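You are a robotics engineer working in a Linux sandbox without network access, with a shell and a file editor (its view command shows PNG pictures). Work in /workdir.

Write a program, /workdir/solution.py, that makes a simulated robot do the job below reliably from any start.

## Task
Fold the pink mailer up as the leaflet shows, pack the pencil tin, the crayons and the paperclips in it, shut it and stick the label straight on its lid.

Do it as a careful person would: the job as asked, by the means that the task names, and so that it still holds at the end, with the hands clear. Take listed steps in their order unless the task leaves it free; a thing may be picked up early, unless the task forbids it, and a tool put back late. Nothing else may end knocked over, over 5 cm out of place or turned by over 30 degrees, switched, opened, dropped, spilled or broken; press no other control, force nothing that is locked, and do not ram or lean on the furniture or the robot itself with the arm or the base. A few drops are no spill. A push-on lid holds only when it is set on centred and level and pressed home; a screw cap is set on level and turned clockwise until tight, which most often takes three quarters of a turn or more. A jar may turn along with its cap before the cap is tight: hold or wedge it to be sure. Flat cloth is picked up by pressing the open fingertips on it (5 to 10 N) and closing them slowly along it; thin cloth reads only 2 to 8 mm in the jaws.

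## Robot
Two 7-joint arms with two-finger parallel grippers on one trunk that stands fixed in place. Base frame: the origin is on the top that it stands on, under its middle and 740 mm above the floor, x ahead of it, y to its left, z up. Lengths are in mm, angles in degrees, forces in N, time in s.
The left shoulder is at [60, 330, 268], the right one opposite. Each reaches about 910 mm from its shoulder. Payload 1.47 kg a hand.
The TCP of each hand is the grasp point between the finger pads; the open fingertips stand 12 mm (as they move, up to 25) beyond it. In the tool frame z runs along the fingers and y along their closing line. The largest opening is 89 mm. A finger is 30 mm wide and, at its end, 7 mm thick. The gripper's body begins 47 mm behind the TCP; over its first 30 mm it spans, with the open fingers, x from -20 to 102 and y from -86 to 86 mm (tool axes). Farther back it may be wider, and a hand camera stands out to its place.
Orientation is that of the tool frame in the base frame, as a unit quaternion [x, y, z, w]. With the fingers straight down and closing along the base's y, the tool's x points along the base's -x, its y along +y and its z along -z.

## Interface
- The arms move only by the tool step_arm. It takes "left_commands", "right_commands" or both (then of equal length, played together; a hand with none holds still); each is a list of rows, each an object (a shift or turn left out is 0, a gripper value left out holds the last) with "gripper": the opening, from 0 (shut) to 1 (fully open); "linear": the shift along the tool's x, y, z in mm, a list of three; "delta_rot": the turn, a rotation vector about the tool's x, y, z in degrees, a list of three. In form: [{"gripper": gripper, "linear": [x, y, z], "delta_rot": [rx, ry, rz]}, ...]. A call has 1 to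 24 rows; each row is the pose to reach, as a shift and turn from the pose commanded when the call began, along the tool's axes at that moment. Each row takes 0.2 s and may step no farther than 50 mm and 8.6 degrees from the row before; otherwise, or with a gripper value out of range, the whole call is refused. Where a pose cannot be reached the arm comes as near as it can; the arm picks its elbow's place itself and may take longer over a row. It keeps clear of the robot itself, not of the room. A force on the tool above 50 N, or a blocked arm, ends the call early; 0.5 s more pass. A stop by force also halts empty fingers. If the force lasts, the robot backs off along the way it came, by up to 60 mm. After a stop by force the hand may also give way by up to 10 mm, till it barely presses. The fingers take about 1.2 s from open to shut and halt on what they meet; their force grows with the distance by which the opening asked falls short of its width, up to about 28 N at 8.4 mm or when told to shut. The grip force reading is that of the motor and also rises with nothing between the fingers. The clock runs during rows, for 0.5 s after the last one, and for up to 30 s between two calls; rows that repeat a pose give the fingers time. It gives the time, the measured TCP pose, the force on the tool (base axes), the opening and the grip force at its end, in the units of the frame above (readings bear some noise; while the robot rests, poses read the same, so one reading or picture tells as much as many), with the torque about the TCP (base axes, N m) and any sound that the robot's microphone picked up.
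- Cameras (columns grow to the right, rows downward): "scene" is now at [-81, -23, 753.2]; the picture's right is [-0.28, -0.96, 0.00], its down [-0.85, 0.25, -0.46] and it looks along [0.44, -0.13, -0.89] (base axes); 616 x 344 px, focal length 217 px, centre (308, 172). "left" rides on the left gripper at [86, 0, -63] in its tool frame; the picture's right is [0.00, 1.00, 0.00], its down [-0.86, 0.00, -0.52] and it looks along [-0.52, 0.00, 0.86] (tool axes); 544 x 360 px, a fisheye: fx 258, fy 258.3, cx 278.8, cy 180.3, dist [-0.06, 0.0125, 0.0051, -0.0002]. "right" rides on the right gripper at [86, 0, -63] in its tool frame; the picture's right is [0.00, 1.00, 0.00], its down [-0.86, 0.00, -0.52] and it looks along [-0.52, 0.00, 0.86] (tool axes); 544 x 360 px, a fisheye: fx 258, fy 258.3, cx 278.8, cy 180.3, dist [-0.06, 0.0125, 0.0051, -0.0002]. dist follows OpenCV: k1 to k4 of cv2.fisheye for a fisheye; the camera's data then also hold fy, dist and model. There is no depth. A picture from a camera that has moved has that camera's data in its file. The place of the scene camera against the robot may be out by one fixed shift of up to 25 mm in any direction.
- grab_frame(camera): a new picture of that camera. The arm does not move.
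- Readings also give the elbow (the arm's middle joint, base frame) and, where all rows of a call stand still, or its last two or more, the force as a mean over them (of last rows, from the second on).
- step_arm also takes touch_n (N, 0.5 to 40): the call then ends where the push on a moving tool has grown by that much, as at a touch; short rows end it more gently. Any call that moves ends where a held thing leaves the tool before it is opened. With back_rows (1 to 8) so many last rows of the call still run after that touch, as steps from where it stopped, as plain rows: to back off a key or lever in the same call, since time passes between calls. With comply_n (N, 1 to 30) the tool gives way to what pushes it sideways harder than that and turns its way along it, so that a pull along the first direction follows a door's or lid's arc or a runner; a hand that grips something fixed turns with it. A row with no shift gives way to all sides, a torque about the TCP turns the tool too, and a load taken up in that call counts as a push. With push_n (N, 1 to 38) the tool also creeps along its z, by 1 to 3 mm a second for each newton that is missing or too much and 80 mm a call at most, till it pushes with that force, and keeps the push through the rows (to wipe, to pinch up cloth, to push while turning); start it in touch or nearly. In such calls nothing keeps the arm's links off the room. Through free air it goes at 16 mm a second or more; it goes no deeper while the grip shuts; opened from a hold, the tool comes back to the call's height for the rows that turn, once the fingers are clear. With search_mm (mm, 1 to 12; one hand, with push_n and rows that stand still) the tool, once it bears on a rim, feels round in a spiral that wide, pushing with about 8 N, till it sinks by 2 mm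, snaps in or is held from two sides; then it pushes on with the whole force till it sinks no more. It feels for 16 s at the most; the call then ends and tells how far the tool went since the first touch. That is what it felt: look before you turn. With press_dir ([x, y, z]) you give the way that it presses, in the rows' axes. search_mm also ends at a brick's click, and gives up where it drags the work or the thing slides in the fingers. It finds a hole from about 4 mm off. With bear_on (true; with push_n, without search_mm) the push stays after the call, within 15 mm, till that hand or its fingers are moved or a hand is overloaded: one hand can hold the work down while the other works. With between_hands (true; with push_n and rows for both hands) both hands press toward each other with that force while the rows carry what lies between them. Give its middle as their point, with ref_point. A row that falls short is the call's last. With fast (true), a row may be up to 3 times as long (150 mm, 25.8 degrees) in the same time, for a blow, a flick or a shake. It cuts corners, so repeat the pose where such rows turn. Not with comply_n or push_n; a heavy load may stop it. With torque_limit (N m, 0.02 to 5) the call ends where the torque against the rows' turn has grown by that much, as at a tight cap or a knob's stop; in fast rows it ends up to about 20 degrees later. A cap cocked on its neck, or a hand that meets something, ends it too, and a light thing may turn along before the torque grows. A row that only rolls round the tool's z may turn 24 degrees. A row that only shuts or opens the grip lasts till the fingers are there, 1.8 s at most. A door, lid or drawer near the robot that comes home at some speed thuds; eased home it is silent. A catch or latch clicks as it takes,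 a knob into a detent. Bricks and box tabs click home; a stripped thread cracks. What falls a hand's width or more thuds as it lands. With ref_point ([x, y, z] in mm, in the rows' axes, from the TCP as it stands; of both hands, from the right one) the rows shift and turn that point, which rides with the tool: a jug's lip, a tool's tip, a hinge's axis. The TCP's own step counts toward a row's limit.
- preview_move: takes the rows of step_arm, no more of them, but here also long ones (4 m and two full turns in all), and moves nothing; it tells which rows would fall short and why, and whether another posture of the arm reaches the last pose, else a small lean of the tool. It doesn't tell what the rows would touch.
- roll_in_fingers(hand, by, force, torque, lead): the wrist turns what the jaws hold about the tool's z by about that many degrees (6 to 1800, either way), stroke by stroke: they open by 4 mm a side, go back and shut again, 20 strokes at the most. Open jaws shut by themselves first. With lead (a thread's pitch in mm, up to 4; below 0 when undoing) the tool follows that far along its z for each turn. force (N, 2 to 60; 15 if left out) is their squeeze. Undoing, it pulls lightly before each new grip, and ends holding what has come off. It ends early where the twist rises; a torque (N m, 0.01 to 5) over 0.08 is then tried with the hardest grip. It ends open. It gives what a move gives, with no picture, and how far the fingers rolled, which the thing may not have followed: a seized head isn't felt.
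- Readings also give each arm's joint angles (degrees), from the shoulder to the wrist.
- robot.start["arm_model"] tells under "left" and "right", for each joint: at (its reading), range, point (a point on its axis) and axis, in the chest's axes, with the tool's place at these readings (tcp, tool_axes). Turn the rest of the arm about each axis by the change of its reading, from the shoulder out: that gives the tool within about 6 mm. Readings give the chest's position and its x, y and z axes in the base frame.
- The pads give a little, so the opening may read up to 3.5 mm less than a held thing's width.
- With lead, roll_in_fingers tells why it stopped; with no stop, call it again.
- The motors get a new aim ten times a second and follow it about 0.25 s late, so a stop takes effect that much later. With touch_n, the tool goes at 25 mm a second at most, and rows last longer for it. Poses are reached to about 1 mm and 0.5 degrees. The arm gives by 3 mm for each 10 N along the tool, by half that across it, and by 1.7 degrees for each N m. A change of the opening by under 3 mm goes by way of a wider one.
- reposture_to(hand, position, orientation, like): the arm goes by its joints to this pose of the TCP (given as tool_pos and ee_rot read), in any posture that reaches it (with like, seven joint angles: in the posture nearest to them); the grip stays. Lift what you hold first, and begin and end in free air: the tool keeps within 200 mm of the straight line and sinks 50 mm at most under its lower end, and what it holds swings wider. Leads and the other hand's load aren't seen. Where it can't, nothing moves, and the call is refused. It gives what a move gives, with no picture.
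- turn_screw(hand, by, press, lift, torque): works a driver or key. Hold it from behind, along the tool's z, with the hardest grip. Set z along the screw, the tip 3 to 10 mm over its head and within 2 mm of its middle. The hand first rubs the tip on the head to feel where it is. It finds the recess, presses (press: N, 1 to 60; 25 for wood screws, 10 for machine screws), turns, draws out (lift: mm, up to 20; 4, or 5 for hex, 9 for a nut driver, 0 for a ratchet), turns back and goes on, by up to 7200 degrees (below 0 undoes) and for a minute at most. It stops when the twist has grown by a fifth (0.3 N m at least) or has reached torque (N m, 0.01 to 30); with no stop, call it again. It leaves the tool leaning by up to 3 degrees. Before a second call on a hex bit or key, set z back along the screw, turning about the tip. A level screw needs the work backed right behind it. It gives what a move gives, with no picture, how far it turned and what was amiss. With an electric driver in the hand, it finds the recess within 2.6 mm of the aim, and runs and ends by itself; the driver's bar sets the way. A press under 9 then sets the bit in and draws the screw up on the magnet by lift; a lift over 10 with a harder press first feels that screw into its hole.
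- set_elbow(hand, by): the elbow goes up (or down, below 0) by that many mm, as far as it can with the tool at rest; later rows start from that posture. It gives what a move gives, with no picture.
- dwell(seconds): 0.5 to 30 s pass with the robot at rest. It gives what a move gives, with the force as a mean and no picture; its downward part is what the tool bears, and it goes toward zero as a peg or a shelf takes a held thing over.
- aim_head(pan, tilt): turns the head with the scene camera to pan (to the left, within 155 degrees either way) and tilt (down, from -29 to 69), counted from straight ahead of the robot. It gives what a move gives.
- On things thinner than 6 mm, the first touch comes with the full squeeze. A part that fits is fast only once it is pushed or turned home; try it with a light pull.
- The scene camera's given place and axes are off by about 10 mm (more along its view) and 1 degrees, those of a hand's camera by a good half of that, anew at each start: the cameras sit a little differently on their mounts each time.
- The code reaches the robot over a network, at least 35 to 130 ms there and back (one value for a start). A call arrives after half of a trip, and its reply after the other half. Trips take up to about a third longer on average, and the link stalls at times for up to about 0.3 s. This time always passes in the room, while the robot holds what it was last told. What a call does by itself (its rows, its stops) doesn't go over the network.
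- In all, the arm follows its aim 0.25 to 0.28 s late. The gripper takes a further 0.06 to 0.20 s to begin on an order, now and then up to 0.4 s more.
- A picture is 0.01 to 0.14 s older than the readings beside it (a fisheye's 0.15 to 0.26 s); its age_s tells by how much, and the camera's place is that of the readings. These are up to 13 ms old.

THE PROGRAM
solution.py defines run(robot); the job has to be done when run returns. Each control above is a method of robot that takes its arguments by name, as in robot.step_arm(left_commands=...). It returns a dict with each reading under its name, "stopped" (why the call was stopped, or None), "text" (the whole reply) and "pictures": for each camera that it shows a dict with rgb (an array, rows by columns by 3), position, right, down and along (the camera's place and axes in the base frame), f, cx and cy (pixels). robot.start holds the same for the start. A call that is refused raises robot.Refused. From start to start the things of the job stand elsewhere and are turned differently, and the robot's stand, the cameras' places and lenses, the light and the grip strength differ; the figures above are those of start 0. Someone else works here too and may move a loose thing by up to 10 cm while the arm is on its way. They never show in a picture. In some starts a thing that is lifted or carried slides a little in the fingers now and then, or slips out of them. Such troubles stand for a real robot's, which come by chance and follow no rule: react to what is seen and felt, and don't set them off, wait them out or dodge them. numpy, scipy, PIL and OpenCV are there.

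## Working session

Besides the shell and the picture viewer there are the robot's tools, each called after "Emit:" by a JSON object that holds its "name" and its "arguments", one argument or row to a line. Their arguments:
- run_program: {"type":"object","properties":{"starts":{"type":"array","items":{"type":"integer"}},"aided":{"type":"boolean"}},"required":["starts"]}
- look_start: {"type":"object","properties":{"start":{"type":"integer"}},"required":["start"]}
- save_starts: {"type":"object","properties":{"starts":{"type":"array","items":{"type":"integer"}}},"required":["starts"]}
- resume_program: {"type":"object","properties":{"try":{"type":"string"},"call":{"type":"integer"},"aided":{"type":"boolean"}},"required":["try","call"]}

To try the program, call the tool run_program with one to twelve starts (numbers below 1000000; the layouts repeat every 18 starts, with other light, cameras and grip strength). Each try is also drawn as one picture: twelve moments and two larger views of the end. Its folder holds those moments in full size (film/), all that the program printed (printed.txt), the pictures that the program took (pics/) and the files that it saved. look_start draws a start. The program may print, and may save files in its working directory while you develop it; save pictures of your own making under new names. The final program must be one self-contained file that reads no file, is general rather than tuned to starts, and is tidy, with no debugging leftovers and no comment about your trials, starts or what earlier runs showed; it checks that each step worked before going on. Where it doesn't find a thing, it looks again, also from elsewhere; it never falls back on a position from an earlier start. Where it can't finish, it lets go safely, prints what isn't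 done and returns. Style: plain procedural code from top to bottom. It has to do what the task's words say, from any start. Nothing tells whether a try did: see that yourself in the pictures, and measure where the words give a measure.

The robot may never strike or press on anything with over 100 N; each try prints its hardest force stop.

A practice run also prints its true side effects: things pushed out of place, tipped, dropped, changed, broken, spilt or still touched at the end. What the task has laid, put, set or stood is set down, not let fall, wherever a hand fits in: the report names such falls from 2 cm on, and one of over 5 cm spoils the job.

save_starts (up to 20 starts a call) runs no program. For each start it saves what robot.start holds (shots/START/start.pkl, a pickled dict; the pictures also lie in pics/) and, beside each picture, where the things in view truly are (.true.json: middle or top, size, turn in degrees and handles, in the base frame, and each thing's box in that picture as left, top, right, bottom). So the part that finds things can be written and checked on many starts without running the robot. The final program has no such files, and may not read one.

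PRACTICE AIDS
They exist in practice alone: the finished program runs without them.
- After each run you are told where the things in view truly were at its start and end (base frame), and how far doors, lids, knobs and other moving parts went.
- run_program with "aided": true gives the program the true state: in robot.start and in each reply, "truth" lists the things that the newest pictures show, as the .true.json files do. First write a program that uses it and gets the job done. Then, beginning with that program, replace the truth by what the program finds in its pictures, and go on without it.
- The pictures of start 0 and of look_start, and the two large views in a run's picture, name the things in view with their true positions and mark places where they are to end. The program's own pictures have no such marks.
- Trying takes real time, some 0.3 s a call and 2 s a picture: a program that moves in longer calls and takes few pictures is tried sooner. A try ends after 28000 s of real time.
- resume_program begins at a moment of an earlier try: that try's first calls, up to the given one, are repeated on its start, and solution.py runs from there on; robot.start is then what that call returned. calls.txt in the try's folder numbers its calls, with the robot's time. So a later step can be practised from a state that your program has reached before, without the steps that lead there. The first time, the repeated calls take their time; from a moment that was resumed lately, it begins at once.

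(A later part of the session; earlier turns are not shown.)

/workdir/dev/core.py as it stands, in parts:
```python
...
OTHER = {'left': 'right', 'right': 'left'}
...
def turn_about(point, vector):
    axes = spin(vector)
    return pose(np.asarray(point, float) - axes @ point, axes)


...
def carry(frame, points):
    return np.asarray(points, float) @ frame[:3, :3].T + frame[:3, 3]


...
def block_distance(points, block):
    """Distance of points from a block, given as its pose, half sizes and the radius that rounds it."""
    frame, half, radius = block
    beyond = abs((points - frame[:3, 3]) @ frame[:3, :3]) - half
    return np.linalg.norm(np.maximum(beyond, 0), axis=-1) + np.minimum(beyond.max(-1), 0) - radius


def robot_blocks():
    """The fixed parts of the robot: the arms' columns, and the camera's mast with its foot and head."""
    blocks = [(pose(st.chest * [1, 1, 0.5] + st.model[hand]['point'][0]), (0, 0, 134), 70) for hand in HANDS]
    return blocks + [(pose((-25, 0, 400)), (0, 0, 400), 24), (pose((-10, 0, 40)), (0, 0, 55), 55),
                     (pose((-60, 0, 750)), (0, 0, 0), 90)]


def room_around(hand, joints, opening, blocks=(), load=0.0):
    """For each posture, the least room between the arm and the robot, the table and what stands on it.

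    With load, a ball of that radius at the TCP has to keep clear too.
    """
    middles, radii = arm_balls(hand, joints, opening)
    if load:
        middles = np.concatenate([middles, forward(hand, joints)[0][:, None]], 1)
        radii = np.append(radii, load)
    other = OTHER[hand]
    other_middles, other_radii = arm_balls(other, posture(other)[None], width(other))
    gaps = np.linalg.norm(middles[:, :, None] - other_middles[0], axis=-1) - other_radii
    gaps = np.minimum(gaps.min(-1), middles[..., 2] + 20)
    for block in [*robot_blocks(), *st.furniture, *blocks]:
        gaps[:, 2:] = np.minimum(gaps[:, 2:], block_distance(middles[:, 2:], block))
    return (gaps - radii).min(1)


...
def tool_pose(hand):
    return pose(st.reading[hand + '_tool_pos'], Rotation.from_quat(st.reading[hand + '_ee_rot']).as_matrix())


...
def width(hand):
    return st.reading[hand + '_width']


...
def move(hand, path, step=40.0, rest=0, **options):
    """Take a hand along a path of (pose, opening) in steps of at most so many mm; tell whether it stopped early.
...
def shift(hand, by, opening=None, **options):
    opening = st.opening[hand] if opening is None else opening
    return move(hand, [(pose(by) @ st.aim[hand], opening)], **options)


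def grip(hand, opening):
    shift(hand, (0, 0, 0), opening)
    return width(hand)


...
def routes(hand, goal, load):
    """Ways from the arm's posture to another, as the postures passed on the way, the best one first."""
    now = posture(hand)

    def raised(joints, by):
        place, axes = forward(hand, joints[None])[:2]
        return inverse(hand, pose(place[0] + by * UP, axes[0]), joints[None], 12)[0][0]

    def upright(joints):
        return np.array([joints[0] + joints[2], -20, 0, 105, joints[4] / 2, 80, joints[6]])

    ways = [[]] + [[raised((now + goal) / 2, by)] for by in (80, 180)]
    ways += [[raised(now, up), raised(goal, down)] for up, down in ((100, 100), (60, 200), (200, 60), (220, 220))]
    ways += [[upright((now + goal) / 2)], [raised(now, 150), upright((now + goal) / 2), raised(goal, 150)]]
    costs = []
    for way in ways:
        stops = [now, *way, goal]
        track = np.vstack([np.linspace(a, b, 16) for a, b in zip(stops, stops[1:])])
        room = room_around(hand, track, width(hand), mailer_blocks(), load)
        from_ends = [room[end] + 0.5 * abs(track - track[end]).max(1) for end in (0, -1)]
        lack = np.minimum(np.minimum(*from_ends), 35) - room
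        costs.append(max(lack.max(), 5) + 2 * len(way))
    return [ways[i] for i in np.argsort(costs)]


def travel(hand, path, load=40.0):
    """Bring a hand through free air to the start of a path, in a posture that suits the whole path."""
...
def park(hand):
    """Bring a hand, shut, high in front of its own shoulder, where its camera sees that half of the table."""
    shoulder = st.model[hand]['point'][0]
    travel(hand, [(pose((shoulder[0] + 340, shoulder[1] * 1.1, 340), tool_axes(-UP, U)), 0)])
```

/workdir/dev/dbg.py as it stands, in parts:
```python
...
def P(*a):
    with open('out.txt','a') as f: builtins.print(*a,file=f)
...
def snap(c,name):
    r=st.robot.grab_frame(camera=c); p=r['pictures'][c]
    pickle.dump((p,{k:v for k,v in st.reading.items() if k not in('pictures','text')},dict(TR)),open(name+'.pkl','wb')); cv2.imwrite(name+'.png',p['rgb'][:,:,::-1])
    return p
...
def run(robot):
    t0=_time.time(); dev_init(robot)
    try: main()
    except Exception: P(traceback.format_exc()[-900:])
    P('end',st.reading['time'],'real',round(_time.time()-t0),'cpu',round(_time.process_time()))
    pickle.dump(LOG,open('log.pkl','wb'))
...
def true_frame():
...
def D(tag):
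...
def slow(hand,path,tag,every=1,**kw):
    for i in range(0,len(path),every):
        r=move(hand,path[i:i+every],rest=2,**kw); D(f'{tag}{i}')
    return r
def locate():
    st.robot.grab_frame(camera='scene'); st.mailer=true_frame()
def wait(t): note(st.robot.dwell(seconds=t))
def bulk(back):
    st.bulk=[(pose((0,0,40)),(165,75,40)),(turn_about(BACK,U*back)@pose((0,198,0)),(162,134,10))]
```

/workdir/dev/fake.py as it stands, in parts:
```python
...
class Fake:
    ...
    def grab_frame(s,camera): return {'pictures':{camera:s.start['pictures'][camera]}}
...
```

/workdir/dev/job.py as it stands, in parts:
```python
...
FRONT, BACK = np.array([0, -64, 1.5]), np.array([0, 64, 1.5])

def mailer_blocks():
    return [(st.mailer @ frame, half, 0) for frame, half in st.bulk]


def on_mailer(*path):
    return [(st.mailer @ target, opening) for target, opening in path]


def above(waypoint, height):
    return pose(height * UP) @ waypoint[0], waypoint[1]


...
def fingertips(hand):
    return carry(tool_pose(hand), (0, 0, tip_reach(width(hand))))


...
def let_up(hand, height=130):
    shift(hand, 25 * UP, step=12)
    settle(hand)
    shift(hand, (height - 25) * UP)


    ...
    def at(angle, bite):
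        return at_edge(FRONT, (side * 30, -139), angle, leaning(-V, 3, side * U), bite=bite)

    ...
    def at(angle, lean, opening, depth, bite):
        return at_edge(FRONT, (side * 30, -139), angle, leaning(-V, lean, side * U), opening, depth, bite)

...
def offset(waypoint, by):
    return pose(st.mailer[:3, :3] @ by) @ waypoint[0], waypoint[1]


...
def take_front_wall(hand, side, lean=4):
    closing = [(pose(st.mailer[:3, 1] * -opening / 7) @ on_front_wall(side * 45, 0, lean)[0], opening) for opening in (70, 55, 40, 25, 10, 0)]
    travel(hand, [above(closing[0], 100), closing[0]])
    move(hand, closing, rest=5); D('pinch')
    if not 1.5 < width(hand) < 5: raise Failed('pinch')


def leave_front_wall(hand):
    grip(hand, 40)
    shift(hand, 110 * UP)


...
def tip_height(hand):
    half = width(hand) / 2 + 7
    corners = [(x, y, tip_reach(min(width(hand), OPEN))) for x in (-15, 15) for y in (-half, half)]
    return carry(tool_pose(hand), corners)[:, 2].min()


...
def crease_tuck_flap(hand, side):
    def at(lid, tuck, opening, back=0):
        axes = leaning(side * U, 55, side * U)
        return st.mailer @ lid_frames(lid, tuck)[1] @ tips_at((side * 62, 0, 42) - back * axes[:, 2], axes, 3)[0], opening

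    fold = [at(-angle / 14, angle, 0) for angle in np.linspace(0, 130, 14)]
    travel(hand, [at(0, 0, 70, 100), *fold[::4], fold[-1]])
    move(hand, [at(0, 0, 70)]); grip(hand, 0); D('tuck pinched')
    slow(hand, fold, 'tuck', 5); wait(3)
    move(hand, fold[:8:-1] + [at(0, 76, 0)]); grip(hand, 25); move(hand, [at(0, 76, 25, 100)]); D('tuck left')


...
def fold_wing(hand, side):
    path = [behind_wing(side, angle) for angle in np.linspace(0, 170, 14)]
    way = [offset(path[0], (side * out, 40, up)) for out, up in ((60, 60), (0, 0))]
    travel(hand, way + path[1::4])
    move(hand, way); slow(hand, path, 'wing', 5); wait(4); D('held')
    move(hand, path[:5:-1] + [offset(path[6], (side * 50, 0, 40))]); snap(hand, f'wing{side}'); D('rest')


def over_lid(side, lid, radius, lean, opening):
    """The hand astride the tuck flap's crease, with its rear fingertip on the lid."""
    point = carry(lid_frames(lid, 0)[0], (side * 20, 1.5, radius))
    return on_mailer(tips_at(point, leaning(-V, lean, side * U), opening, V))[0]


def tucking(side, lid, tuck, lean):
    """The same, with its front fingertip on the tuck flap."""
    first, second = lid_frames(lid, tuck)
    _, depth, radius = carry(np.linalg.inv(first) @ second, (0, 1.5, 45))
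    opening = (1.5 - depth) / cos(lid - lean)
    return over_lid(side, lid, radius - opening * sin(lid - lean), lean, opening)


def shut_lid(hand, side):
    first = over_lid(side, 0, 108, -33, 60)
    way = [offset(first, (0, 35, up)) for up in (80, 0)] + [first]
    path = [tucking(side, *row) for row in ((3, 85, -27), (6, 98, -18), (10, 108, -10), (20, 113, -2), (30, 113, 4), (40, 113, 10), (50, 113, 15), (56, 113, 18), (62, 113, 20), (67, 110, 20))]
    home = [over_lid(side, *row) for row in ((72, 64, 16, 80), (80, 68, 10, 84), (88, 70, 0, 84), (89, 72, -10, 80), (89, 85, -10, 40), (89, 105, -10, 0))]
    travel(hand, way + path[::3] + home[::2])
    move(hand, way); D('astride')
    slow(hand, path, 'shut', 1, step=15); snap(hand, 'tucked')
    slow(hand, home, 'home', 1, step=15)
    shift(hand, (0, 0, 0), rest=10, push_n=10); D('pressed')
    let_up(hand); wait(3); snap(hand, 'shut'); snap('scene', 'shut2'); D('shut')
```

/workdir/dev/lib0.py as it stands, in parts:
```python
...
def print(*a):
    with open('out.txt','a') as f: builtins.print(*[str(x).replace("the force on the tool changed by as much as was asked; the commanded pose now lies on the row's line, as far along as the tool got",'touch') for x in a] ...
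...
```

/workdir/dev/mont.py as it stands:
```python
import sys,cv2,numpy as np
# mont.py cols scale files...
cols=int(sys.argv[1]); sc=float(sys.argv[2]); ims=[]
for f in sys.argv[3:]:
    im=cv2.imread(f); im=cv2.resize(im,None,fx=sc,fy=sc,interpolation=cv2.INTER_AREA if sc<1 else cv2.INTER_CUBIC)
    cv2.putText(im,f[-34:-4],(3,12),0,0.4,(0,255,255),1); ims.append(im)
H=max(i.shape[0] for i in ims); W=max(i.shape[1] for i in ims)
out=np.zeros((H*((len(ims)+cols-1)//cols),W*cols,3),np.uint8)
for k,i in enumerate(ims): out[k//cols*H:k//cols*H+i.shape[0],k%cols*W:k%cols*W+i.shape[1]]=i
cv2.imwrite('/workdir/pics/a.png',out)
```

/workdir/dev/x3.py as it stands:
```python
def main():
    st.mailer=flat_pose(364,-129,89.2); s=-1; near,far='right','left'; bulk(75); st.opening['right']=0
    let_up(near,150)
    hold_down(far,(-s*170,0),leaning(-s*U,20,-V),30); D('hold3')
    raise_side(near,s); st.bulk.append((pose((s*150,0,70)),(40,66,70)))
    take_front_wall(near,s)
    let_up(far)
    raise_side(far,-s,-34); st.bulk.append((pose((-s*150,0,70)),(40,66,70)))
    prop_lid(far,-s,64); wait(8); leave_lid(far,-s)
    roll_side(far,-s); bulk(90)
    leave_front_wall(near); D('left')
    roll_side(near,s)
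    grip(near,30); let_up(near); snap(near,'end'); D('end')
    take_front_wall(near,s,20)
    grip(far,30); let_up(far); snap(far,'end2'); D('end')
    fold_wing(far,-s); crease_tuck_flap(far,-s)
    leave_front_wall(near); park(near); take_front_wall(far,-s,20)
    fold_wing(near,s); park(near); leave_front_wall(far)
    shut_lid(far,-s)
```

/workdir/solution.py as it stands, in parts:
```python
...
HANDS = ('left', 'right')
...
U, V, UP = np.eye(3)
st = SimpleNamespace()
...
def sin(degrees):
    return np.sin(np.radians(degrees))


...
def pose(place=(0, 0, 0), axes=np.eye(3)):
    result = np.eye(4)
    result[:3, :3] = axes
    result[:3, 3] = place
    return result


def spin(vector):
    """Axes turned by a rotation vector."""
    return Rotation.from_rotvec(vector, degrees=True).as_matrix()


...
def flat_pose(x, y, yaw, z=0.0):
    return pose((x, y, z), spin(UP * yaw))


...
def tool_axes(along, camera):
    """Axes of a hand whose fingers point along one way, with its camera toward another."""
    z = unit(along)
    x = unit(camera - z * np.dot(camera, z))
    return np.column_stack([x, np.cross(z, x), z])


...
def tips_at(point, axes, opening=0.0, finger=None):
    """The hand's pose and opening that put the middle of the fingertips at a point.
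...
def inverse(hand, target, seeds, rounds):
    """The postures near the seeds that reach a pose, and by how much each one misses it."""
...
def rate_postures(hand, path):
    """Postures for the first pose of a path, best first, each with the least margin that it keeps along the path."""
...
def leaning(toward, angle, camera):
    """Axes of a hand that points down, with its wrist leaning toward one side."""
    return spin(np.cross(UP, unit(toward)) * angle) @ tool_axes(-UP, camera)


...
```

Emit:
{"name": "run_program", "arguments": {
  "starts": [0,18],
  "aided": true
}}

```text
start 0: the program ran to its end; ended at 85 s after 55 calls; force stops 0; side effects: none; picture: runs/054_start0/film.png
truly, at the start (base frame, mm): pink mailer middle [274.0, -97.0, 2.0], turned 91.0 degrees; pencil tin middle [30.0, -553.0, 8.0], turned -59.0 degrees; pink mailer inside top [270.0, -97.0, 3.0], turned 91.0 degrees; crayons middle [338.0, -481.0, 9.0], turned -88.0 degrees; paperclips middle [189.0, -430.0, 8.0], turned 61.0 degrees; label middle [266.0, 286.0, 75.0], turned 62.0 degrees; pink mailer front wall middle [376.0, -94.0, 2.0], turned to 0.0 degrees (shut 90.0, open 0.0); pink mailer right front ear middle [371.0, 39.0, 2.0], turned to -0.0 degrees (shut 90.0, open 0.0); pink mailer right outer wall middle [271.0, 49.0, 2.0], turned to -0.0 degrees (shut 90.0, open 0.0); pink mailer left front ear middle [378.0, -228.0, 2.0], turned to -0.0 degrees (shut 90.0, open 0.0); pink mailer right wall top middle [270.0, 90.0, 2.0], turned to 0.0 degrees (shut 90.0, open 0.0); pink mailer right inner wall middle [269.0, 130.0, 2.0], turned to 0.0 degrees (shut 90.0, open 0.0); pink mailer left outer wall middle [278.0, -243.0, 2.0], turned to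 -0.0 degrees (shut 90.0, open 0.0); pink mailer back wall middle [173.0, -100.0, 2.0], turned to -0.0 degrees (shut 90.0, open 0.0); pink mailer right back ear middle [171.0, 34.0, 2.0], turned to 0.0 degrees (shut 90.0, open 0.0); pink mailer left wall top middle [279.0, -284.0, 2.0], turned to 0.0 degrees (shut 90.0, open 0.0)
truly, at the end (base frame, mm): pink mailer middle [274.0, -97.0, 2.0], turned 92.0 degrees; pink mailer inside top [270.0, -97.0, 3.0], turned 92.0 degrees; crayons middle [338.0, -481.0, 9.0], turned -88.0 degrees; paperclips middle [189.0, -430.0, 8.0], turned 61.0 degrees; label middle [272.0, -56.0, 4.0], turned 92.0 degrees; pink mailer front wall middle [376.0, -94.0, 2.0], turned to 0.0 degrees (shut 90.0, open 0.0); pink mailer right front ear middle [371.0, 39.0, 2.0], turned to 0.0 degrees (shut 90.0, open 0.0); pink mailer back wall middle [173.0, -100.0, 2.0], turned to -0.0 degrees (shut 90.0, open 0.0); pink mailer left front ear middle [378.0, -228.0, 2.0], turned to 0.1 degrees (shut 90.0, open 0.0); pink mailer right outer wall middle [270.0, 49.0, 2.0], turned to 0.0 degrees (shut 90.0, open 0.0); pink mailer right back ear middle [171.0, 34.0, 2.0], turned to 0.0 degrees (shut 90.0, open 0.0); pink mailer left outer wall middle [278.0, -243.0, 2.0], turned to 0.0 degrees (shut 90.0, open 0.0); pink mailer right wall top middle [269.0, 90.0, 2.0], turned to -0.0 degrees (shut 90.0, open 0.0); pink mailer left back ear middle [178.0, -234.0, 2.0], turned to 0.1 degrees (shut 90.0, open 0.0); pink mailer lid middle [73.0, -103.0, 2.0], turned to 0.0 degrees (shut 90.0, open 0.0); pink mailer left wall top middle [280.0, -284.0, 2.0], turned to -0.0 degrees (shut 90.0, open 0.0)
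truly, parts that move: pink mailer front wall turns from 90 (shut) to 0 (open) degrees: 0 at the start, 0 to 0 on the way, 0 at the end; pink mailer right front ear turns from 90 (shut) to 0 (open) degrees: -0 at the start, -0 to -0 on the way, 0 at the end; pink mailer right outer wall turns from 90 (shut) to 0 (open) degrees: -0 at the start, -0 to -0 on the way, 0 at the end; pink mailer left front ear turns from 90 (shut) to 0 (open) degrees: -0 at the start, -0 to 0.1 on the way, 0.1 at the end; pink mailer right wall top turns from 90 (shut) to 0 (open) degrees: 0 at the start, 0 to 0 on the way, -0 at the end; pink mailer right inner wall turns from 90 (shut) to 0 (open) degrees: 0 at the start, 0 to 0 on the way, 0 at the end; pink mailer left outer wall turns from 90 (shut) to 0 (open) degrees: -0 at the start, -0 to 0.2 on the way, 0 at the end; pink mailer back wall turns from 90 (shut) to 0 (open) degrees: -0 at the start, -0 to -0 on the way, -0 at the end

start 18: the program ran to its end; ended at 89 s after 56 calls; force stops 0; side effects: none; picture: runs/054_start18/film.png
truly, at the start (base frame, mm): pink mailer middle [274.0, -97.0, 2.0], turned 91.0 degrees; pencil tin middle [30.0, -553.0, 8.0], turned -59.0 degrees; pink mailer inside top [270.0, -97.0, 3.0], turned 91.0 degrees; crayons middle [338.0, -481.0, 9.0], turned -88.0 degrees; paperclips middle [188.0, -430.0, 8.0], turned 61.0 degrees; label middle [266.0, 286.0, 75.0], turned 62.0 degrees; pink mailer front wall middle [376.0, -94.0, 2.0], turned to 0.0 degrees (shut 90.0, open 0.0); pink mailer right front ear middle [371.0, 39.0, 2.0], turned to -0.0 degrees (shut 90.0, open 0.0); pink mailer left front ear middle [378.0, -228.0, 2.0], turned to -0.0 degrees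 (shut 90.0, open 0.0); pink mailer right outer wall middle [271.0, 49.0, 2.0], turned to -0.0 degrees (shut 90.0, open 0.0); pink mailer right wall top middle [270.0, 90.0, 2.0], turned to 0.0 degrees (shut 90.0, open 0.0); pink mailer left outer wall middle [278.0, -243.0, 2.0], turned to -0.0 degrees (shut 90.0, open 0.0); pink mailer right inner wall middle [269.0, 130.0, 2.0], turned to 0.0 degrees (shut 90.0, open 0.0); pink mailer left wall top middle [279.0, -284.0, 2.0], turned to 0.0 degrees (shut 90.0, open 0.0); pink mailer back wall middle [173.0, -100.0, 2.0], turned to -0.0 degrees (shut 90.0, open 0.0); pink mailer right back ear middle [171.0, 34.0, 2.0], turned to 0.0 degrees (shut 90.0, open 0.0)
truly, at the end (base frame, mm): pink mailer middle [273.0, -98.0, 2.0], turned 91.0 degrees; pink mailer inside top [269.0, -98.0, 3.0], turned 91.0 degrees; crayons middle [338.0, -481.0, 9.0], turned -88.0 degrees; paperclips middle [188.0, -430.0, 8.0], turned 61.0 degrees; label middle [272.0, -58.0, 4.0], turned 91.0 degrees; pink mailer right front ear middle [370.0, 38.0, 2.0], turned to 0.0 degrees (shut 90.0, open 0.0); pink mailer front wall middle [374.0, -95.0, 2.0], turned to 0.0 degrees (shut 90.0, open 0.0); pink mailer right outer wall middle [269.0, 48.0, 2.0], turned to 0.0 degrees (shut 90.0, open 0.0); pink mailer back wall middle [172.0, -101.0, 2.0], turned to -0.0 degrees (shut 90.0, open 0.0); pink mailer right wall top middle [268.0, 89.0, 2.0], turned to -0.0 degrees (shut 90.0, open 0.0); pink mailer right back ear middle [170.0, 33.0, 2.0], turned to 0.0 degrees (shut 90.0, open 0.0); pink mailer right inner wall middle [267.0, 129.0, 2.0], turned to -0.0 degrees (shut 90.0, open 0.0); pink mailer left outer wall middle [277.0,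 -244.0, 2.0], turned to 0.2 degrees (shut 90.0, open 0.0); pink mailer left back ear middle [176.0, -234.0, 2.0], turned to 0.2 degrees (shut 90.0, open 0.0); pink mailer left front ear middle [377.0, -229.0, 2.0], turned to 0.0 degrees (shut 90.0, open 0.0); pink mailer lid middle [72.0, -103.0, 2.0], turned to 0.0 degrees (shut 90.0, open 0.0)
truly, parts that move: pink mailer front wall turns from 90 (shut) to 0 (open) degrees: 0 at the start, 0 to 0 on the way, 0 at the end; pink mailer right front ear turns from 90 (shut) to 0 (open) degrees: -0 at the start, -0 to -0 on the way, 0 at the end; pink mailer left front ear turns from 90 (shut) to 0 (open) degrees: -0 at the start, -0 to -0 on the way, 0 at the end; pink mailer right outer wall turns from 90 (shut) to 0 (open) degrees: -0 at the start, -0 to -0 on the way, 0 at the end; pink mailer right wall top turns from 90 (shut) to 0 (open) degrees: 0 at the start, 0 to 0 on the way, -0 at the end; pink mailer left outer wall turns from 90 (shut) to 0 (open) degrees: -0 at the start, -0 to 0.2 on the way, 0.2 at the end; pink mailer right inner wall turns from 90 (shut) to 0 (open) degrees: 0 at the start, 0 to 0 on the way, -0 at the end; pink mailer left wall top turns from 90 (shut) to 0 (open) degrees: 0 at the start, 0 to 0 on the way, -0 at the end
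```

```bash
cd /workdir && for d in runs/054*; do echo $d; cut -c1-130 $d/out.txt | sed -E 's/ T \[[^]]*\]//; s/ +/ /g; s/\.0?([], ])/\1/g'; done
```

```text
runs/054_start0
#14 gripped-35 [ 0 -0 77] 0 0 [74, 79] F [ 0 -0 -0] w 0.5 0
#15 roll4 [ 0 -0 78] 0 0 [74, 81] F [-0 -0 -0] w 0.5 0
#16 try [ 0 -0 79] 5 0 [74, 84] F [ 0 0 -0] w 0.5 0
#17 up [ 0 -0 86] 12 -1 [75, 96] F [ 0 0 -0] w 0.5 0
#19 up [ -0 -6 161] 29 -5 [132, 191] F [-0 0 0] w 0.5 0
#25 over [ -0 -11 113] 51 -7 [71, 155] F [ 0 0 -0] w 0.5 0
#27 down43 [ 0 7 37] 41 -4 [3, 70] F [-0 0 0] w 0.5 0
#29 down23 [ 0 5 26] 24 -2 [3, 49] F [-0 -0 -0] w 0.5 0
#31 down15.75 [ 0 3 22] 17 -1 [3, 41] F [-0 0 -0] w 0.5 0
#33 down8.75 [ 1 2 18] 11 -1 [3, 33] F [-0 -0 0] w 0.5 0
#35 down3 [ 1 1 15] 6 -1 [3, 26] F [ 0 0 -0] w 0.5 0
#37 down0 [ 1 1 13] 0 -1 [3, 23] F [-0 -0 -0] w 0.5 0
#42 held [ 1 1 13] 0 0 [3, 23] F [-0 -0 -0] w 0.5 0
#43 open [ 1 1 12] 0 0 [3, 20] F [0 0 2] w 9.4 0
#44 out2 [ 1 1 11] 0 0 [3, 19] F [0 1 2] w 9.4 0
#45 out4 [ 1 1 11] 0 0 [3, 18] F [ 0 -0 0] w 10.1 0
#46 out7 [ 1 1 11] 0 0 [3, 19] F [-0 -0 0] w 10.1 0
#47 out11 [ 1 1 11] 0 0 [3, 18] F [-0 0 0] w 10.1 0
#48 out16 [ 1 1 11] 0 0 [3, 18] F [-0 -1 1] w 10.1 0
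#49 out22 [1 1 4] 0 0 [3, 5] F [ 0 0 -0] w 10.1 0
#50 out30 [1 1 4] 0 0 [3, 5] F [-0 0 0] w 10.1 0
#51 out45 [1 1 4] 0 0 [3, 5] F [ 0 -0 0] w 10.1 0
#52 away [1 1 4] 0 0 [3, 5] F [-1 1 -1] w 10.1 0
#55 end [1 1 4] 0 0 [3, 5] F [ 0 -1 -0] w 10.1 0
end 85.3 real 110 cpu 1
runs/054_start18
#14 gripped35 [-1 2 83] 0 0 [74, 92] F [-0 1 2] w 0.5 0
#15 roll4 [-1 2 84] 0 0 [74, 95] F [-0 0 1] w 0.5 0
#16 try [-1 2 86] 5 0 [74, 98] F [2 2 0] w 0.5 0
#17 roll10 [-2 2 86] 0 -1 [75, 98] F [3 1 0] w 0.5 0
#18 try [-3 3 88] 5 -1 [75, 101] F [-0 0 0] w 0.5 0
#19 up [-2 1 94] 15 0 [75, 113] F [-0 0 0] w 0.5 0
#21 up [ 2 -12 162] 46 6 [122, 201] F [-0 0 0] w 0.5 0
#27 over [ -0 -14 113] 62 5 [67, 159] F [ 1 -1 -1] w 0.5 0
#29 down58 [-2 11 48] 73 10 [3, 93] F [ 0 -0 1] w 0.5 0
#31 down38 [-1 9 37] 40 1 [3, 72] F [-0 -0 -0] w 0.5 0
#33 down22.5 [ 0 3 30] 27 0 [3, 57] F [-0 -0 0] w 0.5 0
#35 down12.5 [-1 1 24] 17 -1 [3, 45] F [ 0 -0 -0] w 0.5 0
#37 down3 [-1 -0 18] 8 -1 [3, 34] F [-0 0 -0] w 0.5 0
#39 down0 [-1 -0 17] 0 -1 [4, 31] F [-0 -0 -0] w 0.5 0
#43 held [-1 1 16] 0 -1 [3, 29] F [ 0 0 -3] w 0.5 0
#44 open [-1 1 15] 0 -1 [3, 26] F [ 1 0 -0] w 10 0
#45 out2 [-1 1 14] 0 -1 [3, 25] F [-0 0 0] w 10 0
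#46 out4 [-1 1 13] 0 -1 [3, 24] F [-0 0 -0] w 10 0
#47 out7 [-1 1 12] 0 -1 [3, 22] F [ 0 -0 0] w 10 0
#48 out11 [-1 1 11] 0 -1 [3, 19] F [-0 0 -0] w 10 0
#49 out16 [-1 1 9] 0 -1 [3, 14] F [-0 -1 0] w 10 0
#50 out22 [-0 1 4] 0 -1 [3, 5] F [-0 0 0] w 10 0
#51 out30 [-0 1 4] 0 -1 [3, 5] F [-0 0 0] w 10 0
#52 out45 [-0 1 4] 0 -1 [3, 5] F [ 0 0 -0] w 10 0
#53 away [-0 1 4] 0 -1 [3, 5] F [-0 1 0] w 10 0
#56 end [-1 1 4] 0 -1 [3, 5] F [-1 -0 1] w 10 0
end 88.8 real 108 cpu 2
```

```bash
cd /workdir
grep -n "end\|click" runs/044_start18/out.txt | cut -c1-150; head -3 runs/044_start18/calls.txt | cut -c1-200; wc -l runs/044_start18/calls.txt
cat > dev/env.py <<'E'
import sys,pickle,json,glob,numpy as np
sys.path.insert(0,'/workdir')
import solution as S
from solution import *
def truth(s):
    T={}
    for f in glob.glob(f'/workdir/runs/014_start{s}/*.pkl'):
        try:
            d=pickle.load(open(f,'rb'))
            for t in (d[2].values() if isinstance(d[2],dict) else d[2]): T[t['name']]=t
        except Exception as e: pass
    for f in glob.glob(f'/workdir/shots/{s}/pics/*.true.json'):
        for t in json.load(open(f))['things']: T[t['name']]=t
    return T
def load(n):
    r=pickle.load(open(f'/workdir/shots/{n}/start.pkl','rb'))
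    st.model=r['arm_model']; st.reading=dict(r); st.chest=np.array(r['chest position']); st.furniture=[]; st.bulk=[]
    for h in HANDS:
        sh=st.model[h]['point'][0]; T=pose((sh[0]+340,sh[1]*1.1,340),tool_axes(-UP,U))
        st.reading[h+'_joint angles']=inverse(h,T,np.array([[0,-20,0,110,0,80,0.]]),40)[0][0]; st.reading[h+'_width']=0
    return truth(n)
E
cat > /tmp/g.py <<'E'
import sys; sys.path.insert(0,'/workdir/dev')
from env import *
for n in range(18):
    T=load(n); s=f'{n} M{np.round(T["pink mailer"]["centre"][:2])},{T["pink mailer"]["yaw"]:.0f}: '
    for k in ('pencil tin','crayons','paperclips'):
        if k not in T: s+=k[:3]+' ? '; continue
        t=T[k]; F=flat_pose(*t['centre'][:2],t['yaw']); res=None
        for phi in (0,15,-15,30,-30,45,-45,60,-60):
            for h in (('right','left') if t['centre'][1]<0 else HANDS):
                for cam in (1,-1):
                  for roll in ((0,) if phi==0 else (0,7,-7)):
                    g=F@tips_at((0,0,3+15*abs(sin(phi))),spin(U*roll)@leaning(U,phi,cam*U),60)[0]
                    q,m=rate_postures(h,[(g@pose((0,0,-60)),70),(g,70)])
                    if m[0]>22 and not res: res=(h[0],phi,roll,round(m[0]))
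                if res: break
            if res: break
        s+=f"{k[:3]}({t['centre'][0]:.0f},{t['centre'][1]:.0f},{t['yaw']:.0f}){'' if res and res[1]==0 and res[0]=='r' else res} "
    print(s)
E
time python /tmp/g.py
```

```text
29:  #68 EXTRA {'heard': 'click, click'}
45:  #85 EXTRA {'heard': 'click, click'}
48:#91 426s end d(-0.8,1.0,-0.2)  L[-0.1,0.2,0.6]w9 R[-0.3,-0.5,0.0]w30
50:#98 437s end d(-1.1,-0.0,0.2)  L[0.2,1.0,0.3]w30 R[-0.4,-0.7,-0.3]w3
86:end 564.0 real 434 cpu 3
1 2.0 s step_arm
2 4.9 s reposture_to
3 6.9 s step_arm
295 runs/044_start18/calls.txt
0 M[274. -97.],91: pen(30,-553,-59) cra(338,-481,-88) pap(189,-430,61) 
1 M[ 244. -110.],92: pen(252,-567,101) cra(196,-428,-13) pap(354,-405,-129) 
2 M[222. -81.],50: pen(71,-530,173) cra(251,-451,-173) pap(204,-609,130) 
3 M[314.  82.],85: pen(-3,-163,-160) cra(171,-269,-67)('l', -45, -7, 24) pap(343,-298,-35) 
4 M[289. 190.],61: pen(89,-86,82) cra(286,-124,153) pap(244,-292,-160) 
5 M[ 254. -134.],70: pen(139,-574,62) cra(322,-484,84) pap(324,-381,1) 
6 M[263. 188.],101: pen(33,-186,92) cra(182,-149,87) pap(282,-192,26) 
7 M[249. 146.],114: pen(62,-194,-100)('r', -15, 0, 43) cra(336,-204,-23) pap(225,-166,109) 
8 M[ 240. -167.],98: pen(-11,-448,106)('r', -15, 0, 26) cra(152,-464,21) pap(228,-592,-58) 
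9 M[282.  83.],78: pen(202,-346,119) cra(340,-223,-81) pap(69,-139,-79) 
10 M[242. 184.],70: pen(25,-145,83) cra(354,-111,179) pap(309,-245,-60) 
11 M[267. 105.],61: pen(42,-183,-131) cra(154,-229,85) pap(270,-219,124) 
12 M[243. 150.],61: pen(34,-206,162)('r', 15, 0, 22) cra(194,-182,3) pap(346,-170,34) 
13 M[278. 188.],75: pen(94,-230,175)('r', -60, 0, 26) cra(279,-212,172) pap(333,-126,-100) 
14 M[ 277. -150.],108: pen(93,-507,59) cra(209,-488,-61) pap(311,-505,16) 
15 M[ 113. -151.],-93: pen(323,153,153)('l', 0, 0, 46) cra(169,237,-62)('l', 0, 0, 24) pap(69,216,121)('l', -15, 0, 32) 
16 M[ 246. -178.],75: pen(188,-563,171) cra(101,-664,150) pap(313,-427,-11) 
17 M[282. 176.],97: pen(300,-136,-1) cra(2,-213,77)('r', 15, 0, 31) pap(222,-237,-174) 
real	0m18.363s
user	0m17.027s
sys	0m0.327s
```

```bash
cd /workdir && sed -n 50,86p runs/044_start18/out.txt | cut -c1-150; sed -n 226p runs/044_start18/calls.txt; python dev/mont.py 3 0.9 runs/044_start18/{end2,wing-1,tucked}.png
```

```text
#98 437s end d(-1.1,-0.0,0.2)  L[0.2,1.0,0.3]w30 R[-0.4,-0.7,-0.3]w3
#105 449s wing0 d(-0.2,-0.0,-0.2) z4 tilt1 B93 L-1 +w44 L[0.9,1.4,-0.3]w0 R[-1.0,-1.7,-0.1]w3
#106 451s wing5 d(-1.4,0.2,0.6) z3 tilt1 +w116 L[1.5,-0.2,0.4]w0 R[-1.6,-0.1,-0.1]w3
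#107 453s wing10 d(-1.9,0.2,0.6) B89 L-6 +w165 L[1.1,-1.2,-0.2]w0 R[-1.4,1.1,0.5]w3
#108 457s held d(-2.0,1.0,0.8)  L[0.8,-0.8,-0.2]w0 R[-1.0,0.6,0.4]w3
#110 460s rest d(-1.0,-0.1,0.1) L-1 +w96 L[-0.2,-0.7,0.3]w0 R[-0.1,-0.4,0.5]w3
#115 471s tuck pinched d(-1.0,-0.1,0.1) L1 L[-0.2,0.1,0.1]w3 R[-0.1,0.1,0.2]w3
#116 474s tuck0 d(-0.8,1.0,0.2) T37 L[-1.0,-1.9,2.7]w3 R[2.0,1.4,0.5]w3
#117 477s tuck5 d(-0.8,1.0,0.2) B86 T87 L[-2.6,-1.2,1.2]w3 R[2.3,1.3,0.4]w3
#118 480s tuck10 d(-0.3,20.5,4.3) F84 B84 L18 T100 L[-9.1,-24.4,6.8]w6 R[10.6,18.8,9.4]w5
#122 488s tuck left d(-0.8,1.0,0.2) F89 L6 T64 -t87 -i92 L[-0.0,0.4,0.3]w25 R[0.3,-0.5,0.3]w3
#130 503s pinch d(-0.0,2.0,-0.2) T58 L[0.1,-0.2,1.2]w4 R[-0.1,-0.2,-0.3]w0
#133 510s wing0 d(-1.0,0.7,0.7) B91 -w46 L[0.7,-1.4,0.1]w4 R[-0.8,1.2,-0.5]w0
#134 512s wing5 d(0.1,1.7,-0.4) -w123 L[1.5,0.5,0.6]w4 R[-1.7,-0.2,0.3]w0
#135 513s wing10 d(0.5,1.8,-0.5) B86 L-0 -w163 L[1.0,1.0,0.5]w4 R[-0.9,-0.6,0.0]w0
#136 518s held d(0.5,1.8,-0.5)  L[0.9,0.8,0.7]w4 R[-1.0,-0.7,-0.2]w0
#138 520s rest d(-0.0,1.0,-0.2) -w95 L[0.3,-0.5,-0.3]w3 R[-0.1,0.3,-0.5]w0
#144 532s astride d(-0.9,-4.8,-0.1) z4 tilt2 L10 L[-0.9,0.8,-0.2]w60 R[0.7,0.1,0.4]w0
#145 534s shut0 d(0.2,-7.9,0.1) T74 L[0.2,-0.1,1.6]w54 R[0.2,0.2,0.1]w0
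#146 535s shut1 d(1.1,-7.1,-0.0) L14 T90 L[-0.1,0.0,3.2]w51 R[0.0,0.2,-0.1]w0
#147 536s shut2 d(1.1,-7.1,-0.0) L17 T102 L[-0.9,-0.7,4.7]w48 R[-0.1,0.1,0.1]w0
#148 538s shut3 d(2.8,-6.0,0.4) B89 L25 T109 L[-0.2,-1.6,4.5]w47 R[-0.3,-0.1,0.0]w0
#149 539s shut4 d(2.3,-4.0,0.8) L33 L[0.1,-1.2,3.7]w49 R[0.3,-0.1,-0.2]w0
#150 541s shut5 d(1.7,1.0,0.4) B91 L38 L[-0.2,-0.8,3.6]w50 R[-0.1,-0.1,-0.0]w0
#151 543s shut6 d(1.1,9.1,0.1) L50 T103 L[-0.1,-0.3,3.0]w54 R[-0.0,0.1,0.2]w0
#152 545s shut7 d(1.5,15.0,0.2) L58 T93 L[0.3,-0.5,2.6]w58 R[-0.1,0.1,0.1]w0
#153 546s shut8 d(0.7,20.1,0.1) L64 T87 L[0.1,-0.5,1.6]w60 R[0.0,-0.2,0.2]w0
#154 548s shut9 d(1.4,23.0,0.2) L70 T77 L[0.2,-0.7,2.2]w65 R[-0.1,0.1,0.1]w0
#156 549s home0 d(0.7,22.1,0.1) L73 T64 L[-0.3,-0.2,1.6]w80 R[-0.3,0.0,0.1]w0
#157 550s home1 d(1.7,18.1,0.1) L79 L[0.4,0.3,2.2]w84 R[-0.1,-0.0,0.3]w0
#158 552s home2 d(1.8,15.9,-0.0) L85 T58 L[0.4,0.6,3.9]w84 R[-0.1,-0.1,0.1]w0
#159 553s home3 d(1.8,13.9,-0.0) T55 L[-0.4,0.4,3.6]w81 R[0.0,-0.4,-0.0]w0
#160 554s home4 d(1.2,2.9,-0.0)  L[-0.1,1.5,4.2]w40 R[0.1,0.2,-0.1]w0
#161 555s home5 d(2.3,-17.9,0.1)  L[-0.4,1.4,4.7]w0 R[-0.2,0.2,0.3]w0
#162 558s pressed d(2.3,-17.9,0.1) z3 tilt1 T50 L[0.6,2.6,8.8]w0 R[-0.1,-0.1,-0.0]w0
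#167 564s shut d(2.3,-20.0,-0.2) L54 L[0.0,-0.1,-0.0]w0 R[0.0,-0.0,0.0]w0
end 564.0 real 434 cpu 3
226 436.6 s grab_frame
```

View /workdir/pics/a.png

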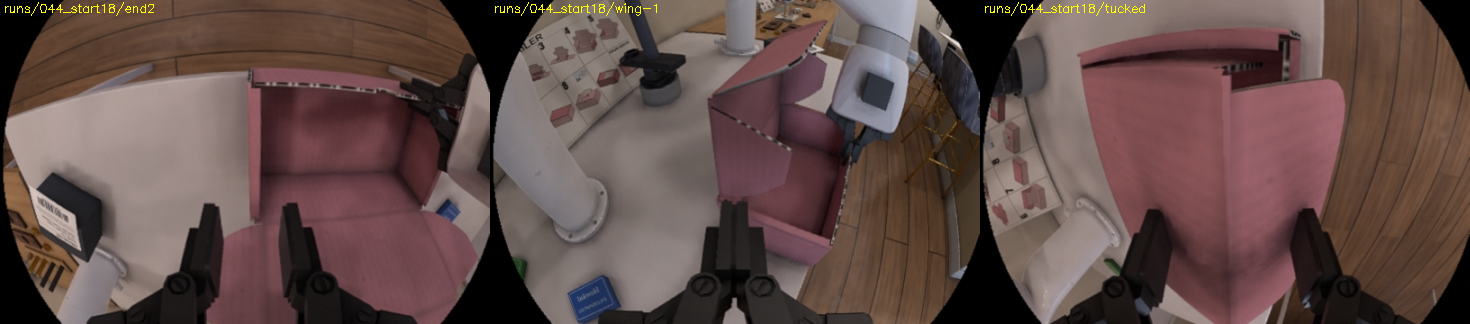

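```bash
cd /workdir && python - <<'E'
s=open('dev/core.py').read()
s=s.replace('''def room_around(hand, joints, opening, blocks=(), load=0.0):
    """For each posture, the least room between the arm and the robot, the table and what stands on it.

    With load, a ball of that radius at the TCP has to keep clear too.
    """''','''def room_around(hand, joints, opening, load=0.0):
    """For each posture, the least room between the arm and the robot, the table and what stands on it.

    The gripper may touch the mailer, unless it travels with a load: a ball of that radius at the TCP.
    """''')
s=s.replace('''    for block in [*robot_blocks(), *st.furniture, *blocks]:
        gaps[:, 2:] = np.minimum(gaps[:, 2:], block_distance(middles[:, 2:], block))
''','''    for block in robot_blocks() + st.furniture:
        gaps[:, 2:] = np.minimum(gaps[:, 2:], block_distance(middles[:, 2:], block))
    count = len(radii) if load else 9
    for frame, half in st.bulk:
        gaps[:, :count] = np.minimum(gaps[:, :count], block_distance(middles[:, :count], (st.mailer @ frame, half, 0)))
''')
s=s.replace("room_around(hand, track, width(hand), mailer_blocks(), load)","room_around(hand, track, width(hand), load)")
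open('dev/core.py','w').write(s)
s=open('dev/job.py').read()
s=s.replace('''def mailer_blocks():
    return [(st.mailer @ frame, half, 0) for frame, half in st.bulk]


''','')
s=s.replace("np.linspace(0, 130, 14)]\n    travel(hand, [at(0, 0, 70, 100)","np.linspace(0, 132, 14)]\n    travel(hand, [at(0, 0, 70, 100)")
s=s[:s.index('def shut_lid')]+'''def hold_ridge(hand, side):
    axes = leaning(side * U, 72, -V)
    down, = on_mailer(tips_at((side * 103.5, -30, 85), axes))
    travel(hand, [offset(down, (side * 70, 0, 30)), down])
    move(hand, [above(down, 12), above(down, 3)])
    shift(hand, (0, 0, 0), rest=8, push_n=12, bear_on=True, comply_n=2, press_dir=(-axes[2]).tolist())
    P('ridge', carry(np.linalg.inv(true_frame() if true_frame() is not None else st.mailer), fingertips(hand)).round(1))


def shut_lid(hand, side):
    first = over_lid(side, 0, 108, -38, 62)
    way = [offset(first, (0, 35, up)) for up in (80, 10)] + [first]
    path = [tucking(side, *row) for row in ((3, 85, -27), (6, 98, -18), (10, 108, -10), (20, 113, -2), (30, 113, 4), (40, 113, 10), (50, 113, 15), (56, 113, 18), (62, 113, 20), (67, 110, 20))]
    home = [over_lid(side, *row) for row in ((72, 64, 16, 80), (80, 68, 10, 84), (88, 70, 0, 84), (89, 72, -10, 80))]
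    travel(hand, way + path[::3] + home[::2])
    move(hand, way); D('astride')
    slow(hand, path, 'shut', 1, step=15); snap(hand, 'tucked'); snap(OTHER[hand], 'tucked2')
    slow(hand, home, 'home', 1, step=15)
    let_up(hand, 60); wait(3); snap(hand, 'shut'); D('let go')
    down, = on_mailer(tips_at((0, -45, 79), tool_axes(-UP, side * U)))
    move(hand, [above(down, 70)]); move(hand, [above(down, 5)], step=10, rest=2); D('near')
    for n in (5, 12):
        shift(hand, (0, 0, 0), rest=10, push_n=n); D(f'pressed {tip_height(hand):.1f}')
    let_up(hand); wait(10); snap(hand, 'shut2'); snap('scene', 'shut3'); D('shut')


# ---------------------------------------------------------------- packing

def holding(lean, roll=0.0):
    """The hand across a thing that lies along u, leaning toward its camera at the +u end."""
    height = 4 + 15 * abs(sin(lean)) + 20 * abs(sin(roll))
    return tips_at(height * UP, spin(U * roll) @ leaning(U, lean, U), 48)[0]


def plan_packing(thing, slots):
    """The hand, the grasp and the place in the mailer that leave the most room."""
    best = -np.inf, None
    for hand in sorted(HANDS, key=lambda hand: np.linalg.norm(thing.frame[:3, 3] - st.model[hand]['point'][0])):
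        margins = [rate_postures(hand, on_mailer(above((slot, 48), 120), (slot, 58)))[1][0] for slot in slots]
        room = min(max(margins), 40)
        options = sorted((abs(lean - 10) / 3 + abs(twist) / 3 + abs(roll), end + twist, lean, roll)
                         for end in (0, 180) for twist in (0, -22, 22) for lean in (10, 0, 19, 28) for roll in (0, -7, 7))
        for cost, turn, lean, roll in options:
            if room - cost <= best[0]:
                break
            grasp = thing.frame @ flat_pose(0, 0, turn) @ holding(lean, roll)
            opening = 70 if turn % 180 == 0 else 82
            path = [(grasp @ pose(-110 * UP), opening), (grasp, opening)]
            score = min(rate_postures(hand, path)[1][0], room) - cost
            if score > best[0]:
                best = score, (hand, path, st.mailer @ slots[np.argmax(margins)]); note_ = hand, turn, lean, roll, margins
    P('plan', round(best[0]), note_)
    return best[1]


def pack(thing, slots):
    hand, path, slot = plan_packing(thing, slots)
    travel(hand, path)
    move(hand, path[1:], step=25)
    grip(hand, 0); D('gripped')
    move(hand, [(path[0][0], 0)], rest=3); D('lifted')
    travel(hand, [above((slot, 0), 125), (slot, 0)], load=75)
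    move(hand, [above((slot, 0), 25)], step=25, rest=1)
    move(hand, [above((slot, 0), -6)], touch_n=5); D(f'down {(tool_pose(hand) - slot)[2, 3]:.1f}')
    grip(hand, 59)
    let_up(hand, 150); snap(hand, 'packed' + thing.name[:3])
    t = TR[thing.name]; D(f"{carry(np.linalg.inv(st.mailer), t['centre']).round()} {t['yaw']} {t['tilt']}")
'''
open('dev/job.py','w').write(s)
s=open('dev/dbg.py').read()
s=s.replace("(turn_about(BACK,U*back)@pose((0,198,0)),(162,134,10))]","(turn_about(BACK,U*back)@pose((0,202,0)),(162,55,6)),(turn_about(BACK,U*back)@pose((0,198,0)),(95,134,6))]")
open('dev/dbg.py','w').write(s)
s=open('dev/x3.py').read()
s=s[:s.index("    take_front_wall(near,s,20)")]+'''    grip(far,30); let_up(far); park(far); tail()
def tail():
    s=-1; near,far='right','left'; locate(); bulk(90); st.bulk[0]=(pose((0,0,39)),(110,66,39)); D('box')
    st.robot.grab_frame(camera='right')
    th=lambda n: SimpleNamespace(name=n,frame=flat_pose(*TR[n]['centre'][:2],TR[n]['yaw']))
    pack(th('crayons'),[flat_pose(31,6,-90,3)@holding(12)])
    pack(th('paperclips'),[flat_pose(-31,0,-90,3)@holding(12)])
    pack(th('pencil tin'),[flat_pose(12*e,-10,90-90*e,20)@holding(10,8*e) for e in (1,-1)])
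    locate(); take_front_wall(near,s,20)
    crease_tuck_flap(far,-s); st.bulk[2]=(pose((0,32,215)),(95,36,15)); fold_wing(far,-s)
    leave_front_wall(near); park(near); take_front_wall(far,-s,20)
    fold_wing(near,s); st.bulk[1]=(pose((0,32,140)),(100,36,62)); hold_ridge(near,s); leave_front_wall(far)
    shut_lid(far,-s)
'''
open('dev/x3.py','w').write(s)
E
./b core job dbg x3; cat > /tmp/t.py <<'E'
import sys; sys.path.insert(0,'/workdir/dev'); import fake
from fake import S,Fake
S.st.mailer=S.flat_pose(364,-129,89.2); S.main=lambda:(setattr(S.st,'bulk',[]),S.park('left'),S.tail())
open('out.txt','w'); S.run(Fake(0)); print(''.join(l for l in open('out.txt') if 'EXTRA' not in l))
E
python /tmp/t.py
```

```text
18:55:59
park left [400. 363. 340.] [ -5. -27.  -0. 124.  -0.  83.  -5.] margin 60
pack right [363. -98. 153.] [123. -39. -81. 131. -32.  69.  63.] margin 44
pack right [ 339. -504.  138.] [-37. -15.   1. 148.  10.  54.  45.] margin 46
pack left [363. -98. 153.] [  5.  32.  55. 102. -17.  67.  64.] margin 47
pack right [ 339. -504.  138.] [-37. -15.   1. 148.  10.  54.  45.] margin 46
pack right [363. -98. 158.] [123. -39. -80. 131. -32.  70.  63.] margin 44
pack right [ 368. -160.  153.] [109. -43. -76. 136. -35.  72.  58.] margin 45
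pack right [ 200. -410.  138.] [ 24. -25. -27. 157. 155. -53. 135.] margin 27
pack right [ 178. -450.  138.] [ 15. -38. -53. 154. 156. -54. -78.] margin 32
pack right [ 210. -392.  135.] [ 51. -18. -38. 156. 151. -57. 155.] margin 25
pack right [ 168. -468.  135.] [ 24. -53. -68. 151. 147. -62. -75.] margin 37
pack right [ 189. -430.  137.] [ 25. -37. -42. 158. 150. -55. 126.] margin 29
pack right [ 189. -430.  137.] [ 21. -35. -40. 158. 153. -53. -58.] margin 30
pack left [ 368. -160.  153.] [ 99.  54. -71.  83.  56.  89.  25.] margin -37
pack right [ 168. -468.  135.] [ 24. -53. -68. 151. 147. -62. -75.] margin 37
pack right [ 368. -160.  158.] [109. -43. -75. 135. -35.  73.  58.] margin 45
pack right [ 377. -113.  172.] [128. -37. -81. 126. -36.  79. -24.] margin 56
pack right [ 377. -145.  172.] [  60.   20.  -49.  111. -150.  -64.  -91.] margin 44
pack right [  42. -573.  138.] [  15.  -47.  -79.  140.  133.  -73. -153.] margin 38
pack right [  18. -533.  138.] [-43. -38. -46. 155. 149. -48.  -6.] margin 40
pack left [ 377. -113.  172.] [ 49.  16.   1. 108.  15.  55. 131.] margin -25
pack left [ 377. -145.  172.] [ 56.  33.  -1.  79.   1.  81. -36.] margin -85
pack right [  18. -533.  138.] [-43. -38. -46. 155. 149. -48.  -6.] margin 40
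pack right [ 377. -113.  177.] [-27.  -7.  62. 128.   2.  68. -57.] margin 41
take_front_wall right [ 437. -183.  169.] [ 16. -11.  -3. 141.  26.  48.  87.] margin 40
crease_tuck_flap left [302.  36. 315.] [ 30. -41.  -1. 154.  62.  54.  85.] margin 48
fold_wing left [259. 101. 213.] [   5.  -41.   -1.  176.   79.   75. -133.] margin 5
park right [ 400. -363.  340.] [ -5. -27.  -0. 124.  -0.  83.  -5.] margin 60
take_front_wall left [439. -77. 169.] [ 43.  12.   0. 117.  23.  40. 116.] margin 41
fold_wing right [ 252. -356.  213.] [  13.  -27.  -68.  151.   24.   94. -139.] margin 33
hold_ridge right [ 391. -326.  122.] [-35.  17.   0. 135.  52.  89. -67.] margin 60
shut_lid left [ 276. -108.  300.] [-10. -39.  74. 122.   4.  52. 153.] margin 10
plan 40 ('right', 0, 10, 0, [np.float64(44.02351553313167)])
plan 34 ('right', 180, 19, 0, [np.float64(44.64878820849313)])
plan 40 ('right', 180, 10, 0, [np.float64(56.37858503153146), np.float64(44.028532789970086)])
ridge [-138.8 -114.7   87.9]
end 103.20000000000073 real 5 cpu 6
```

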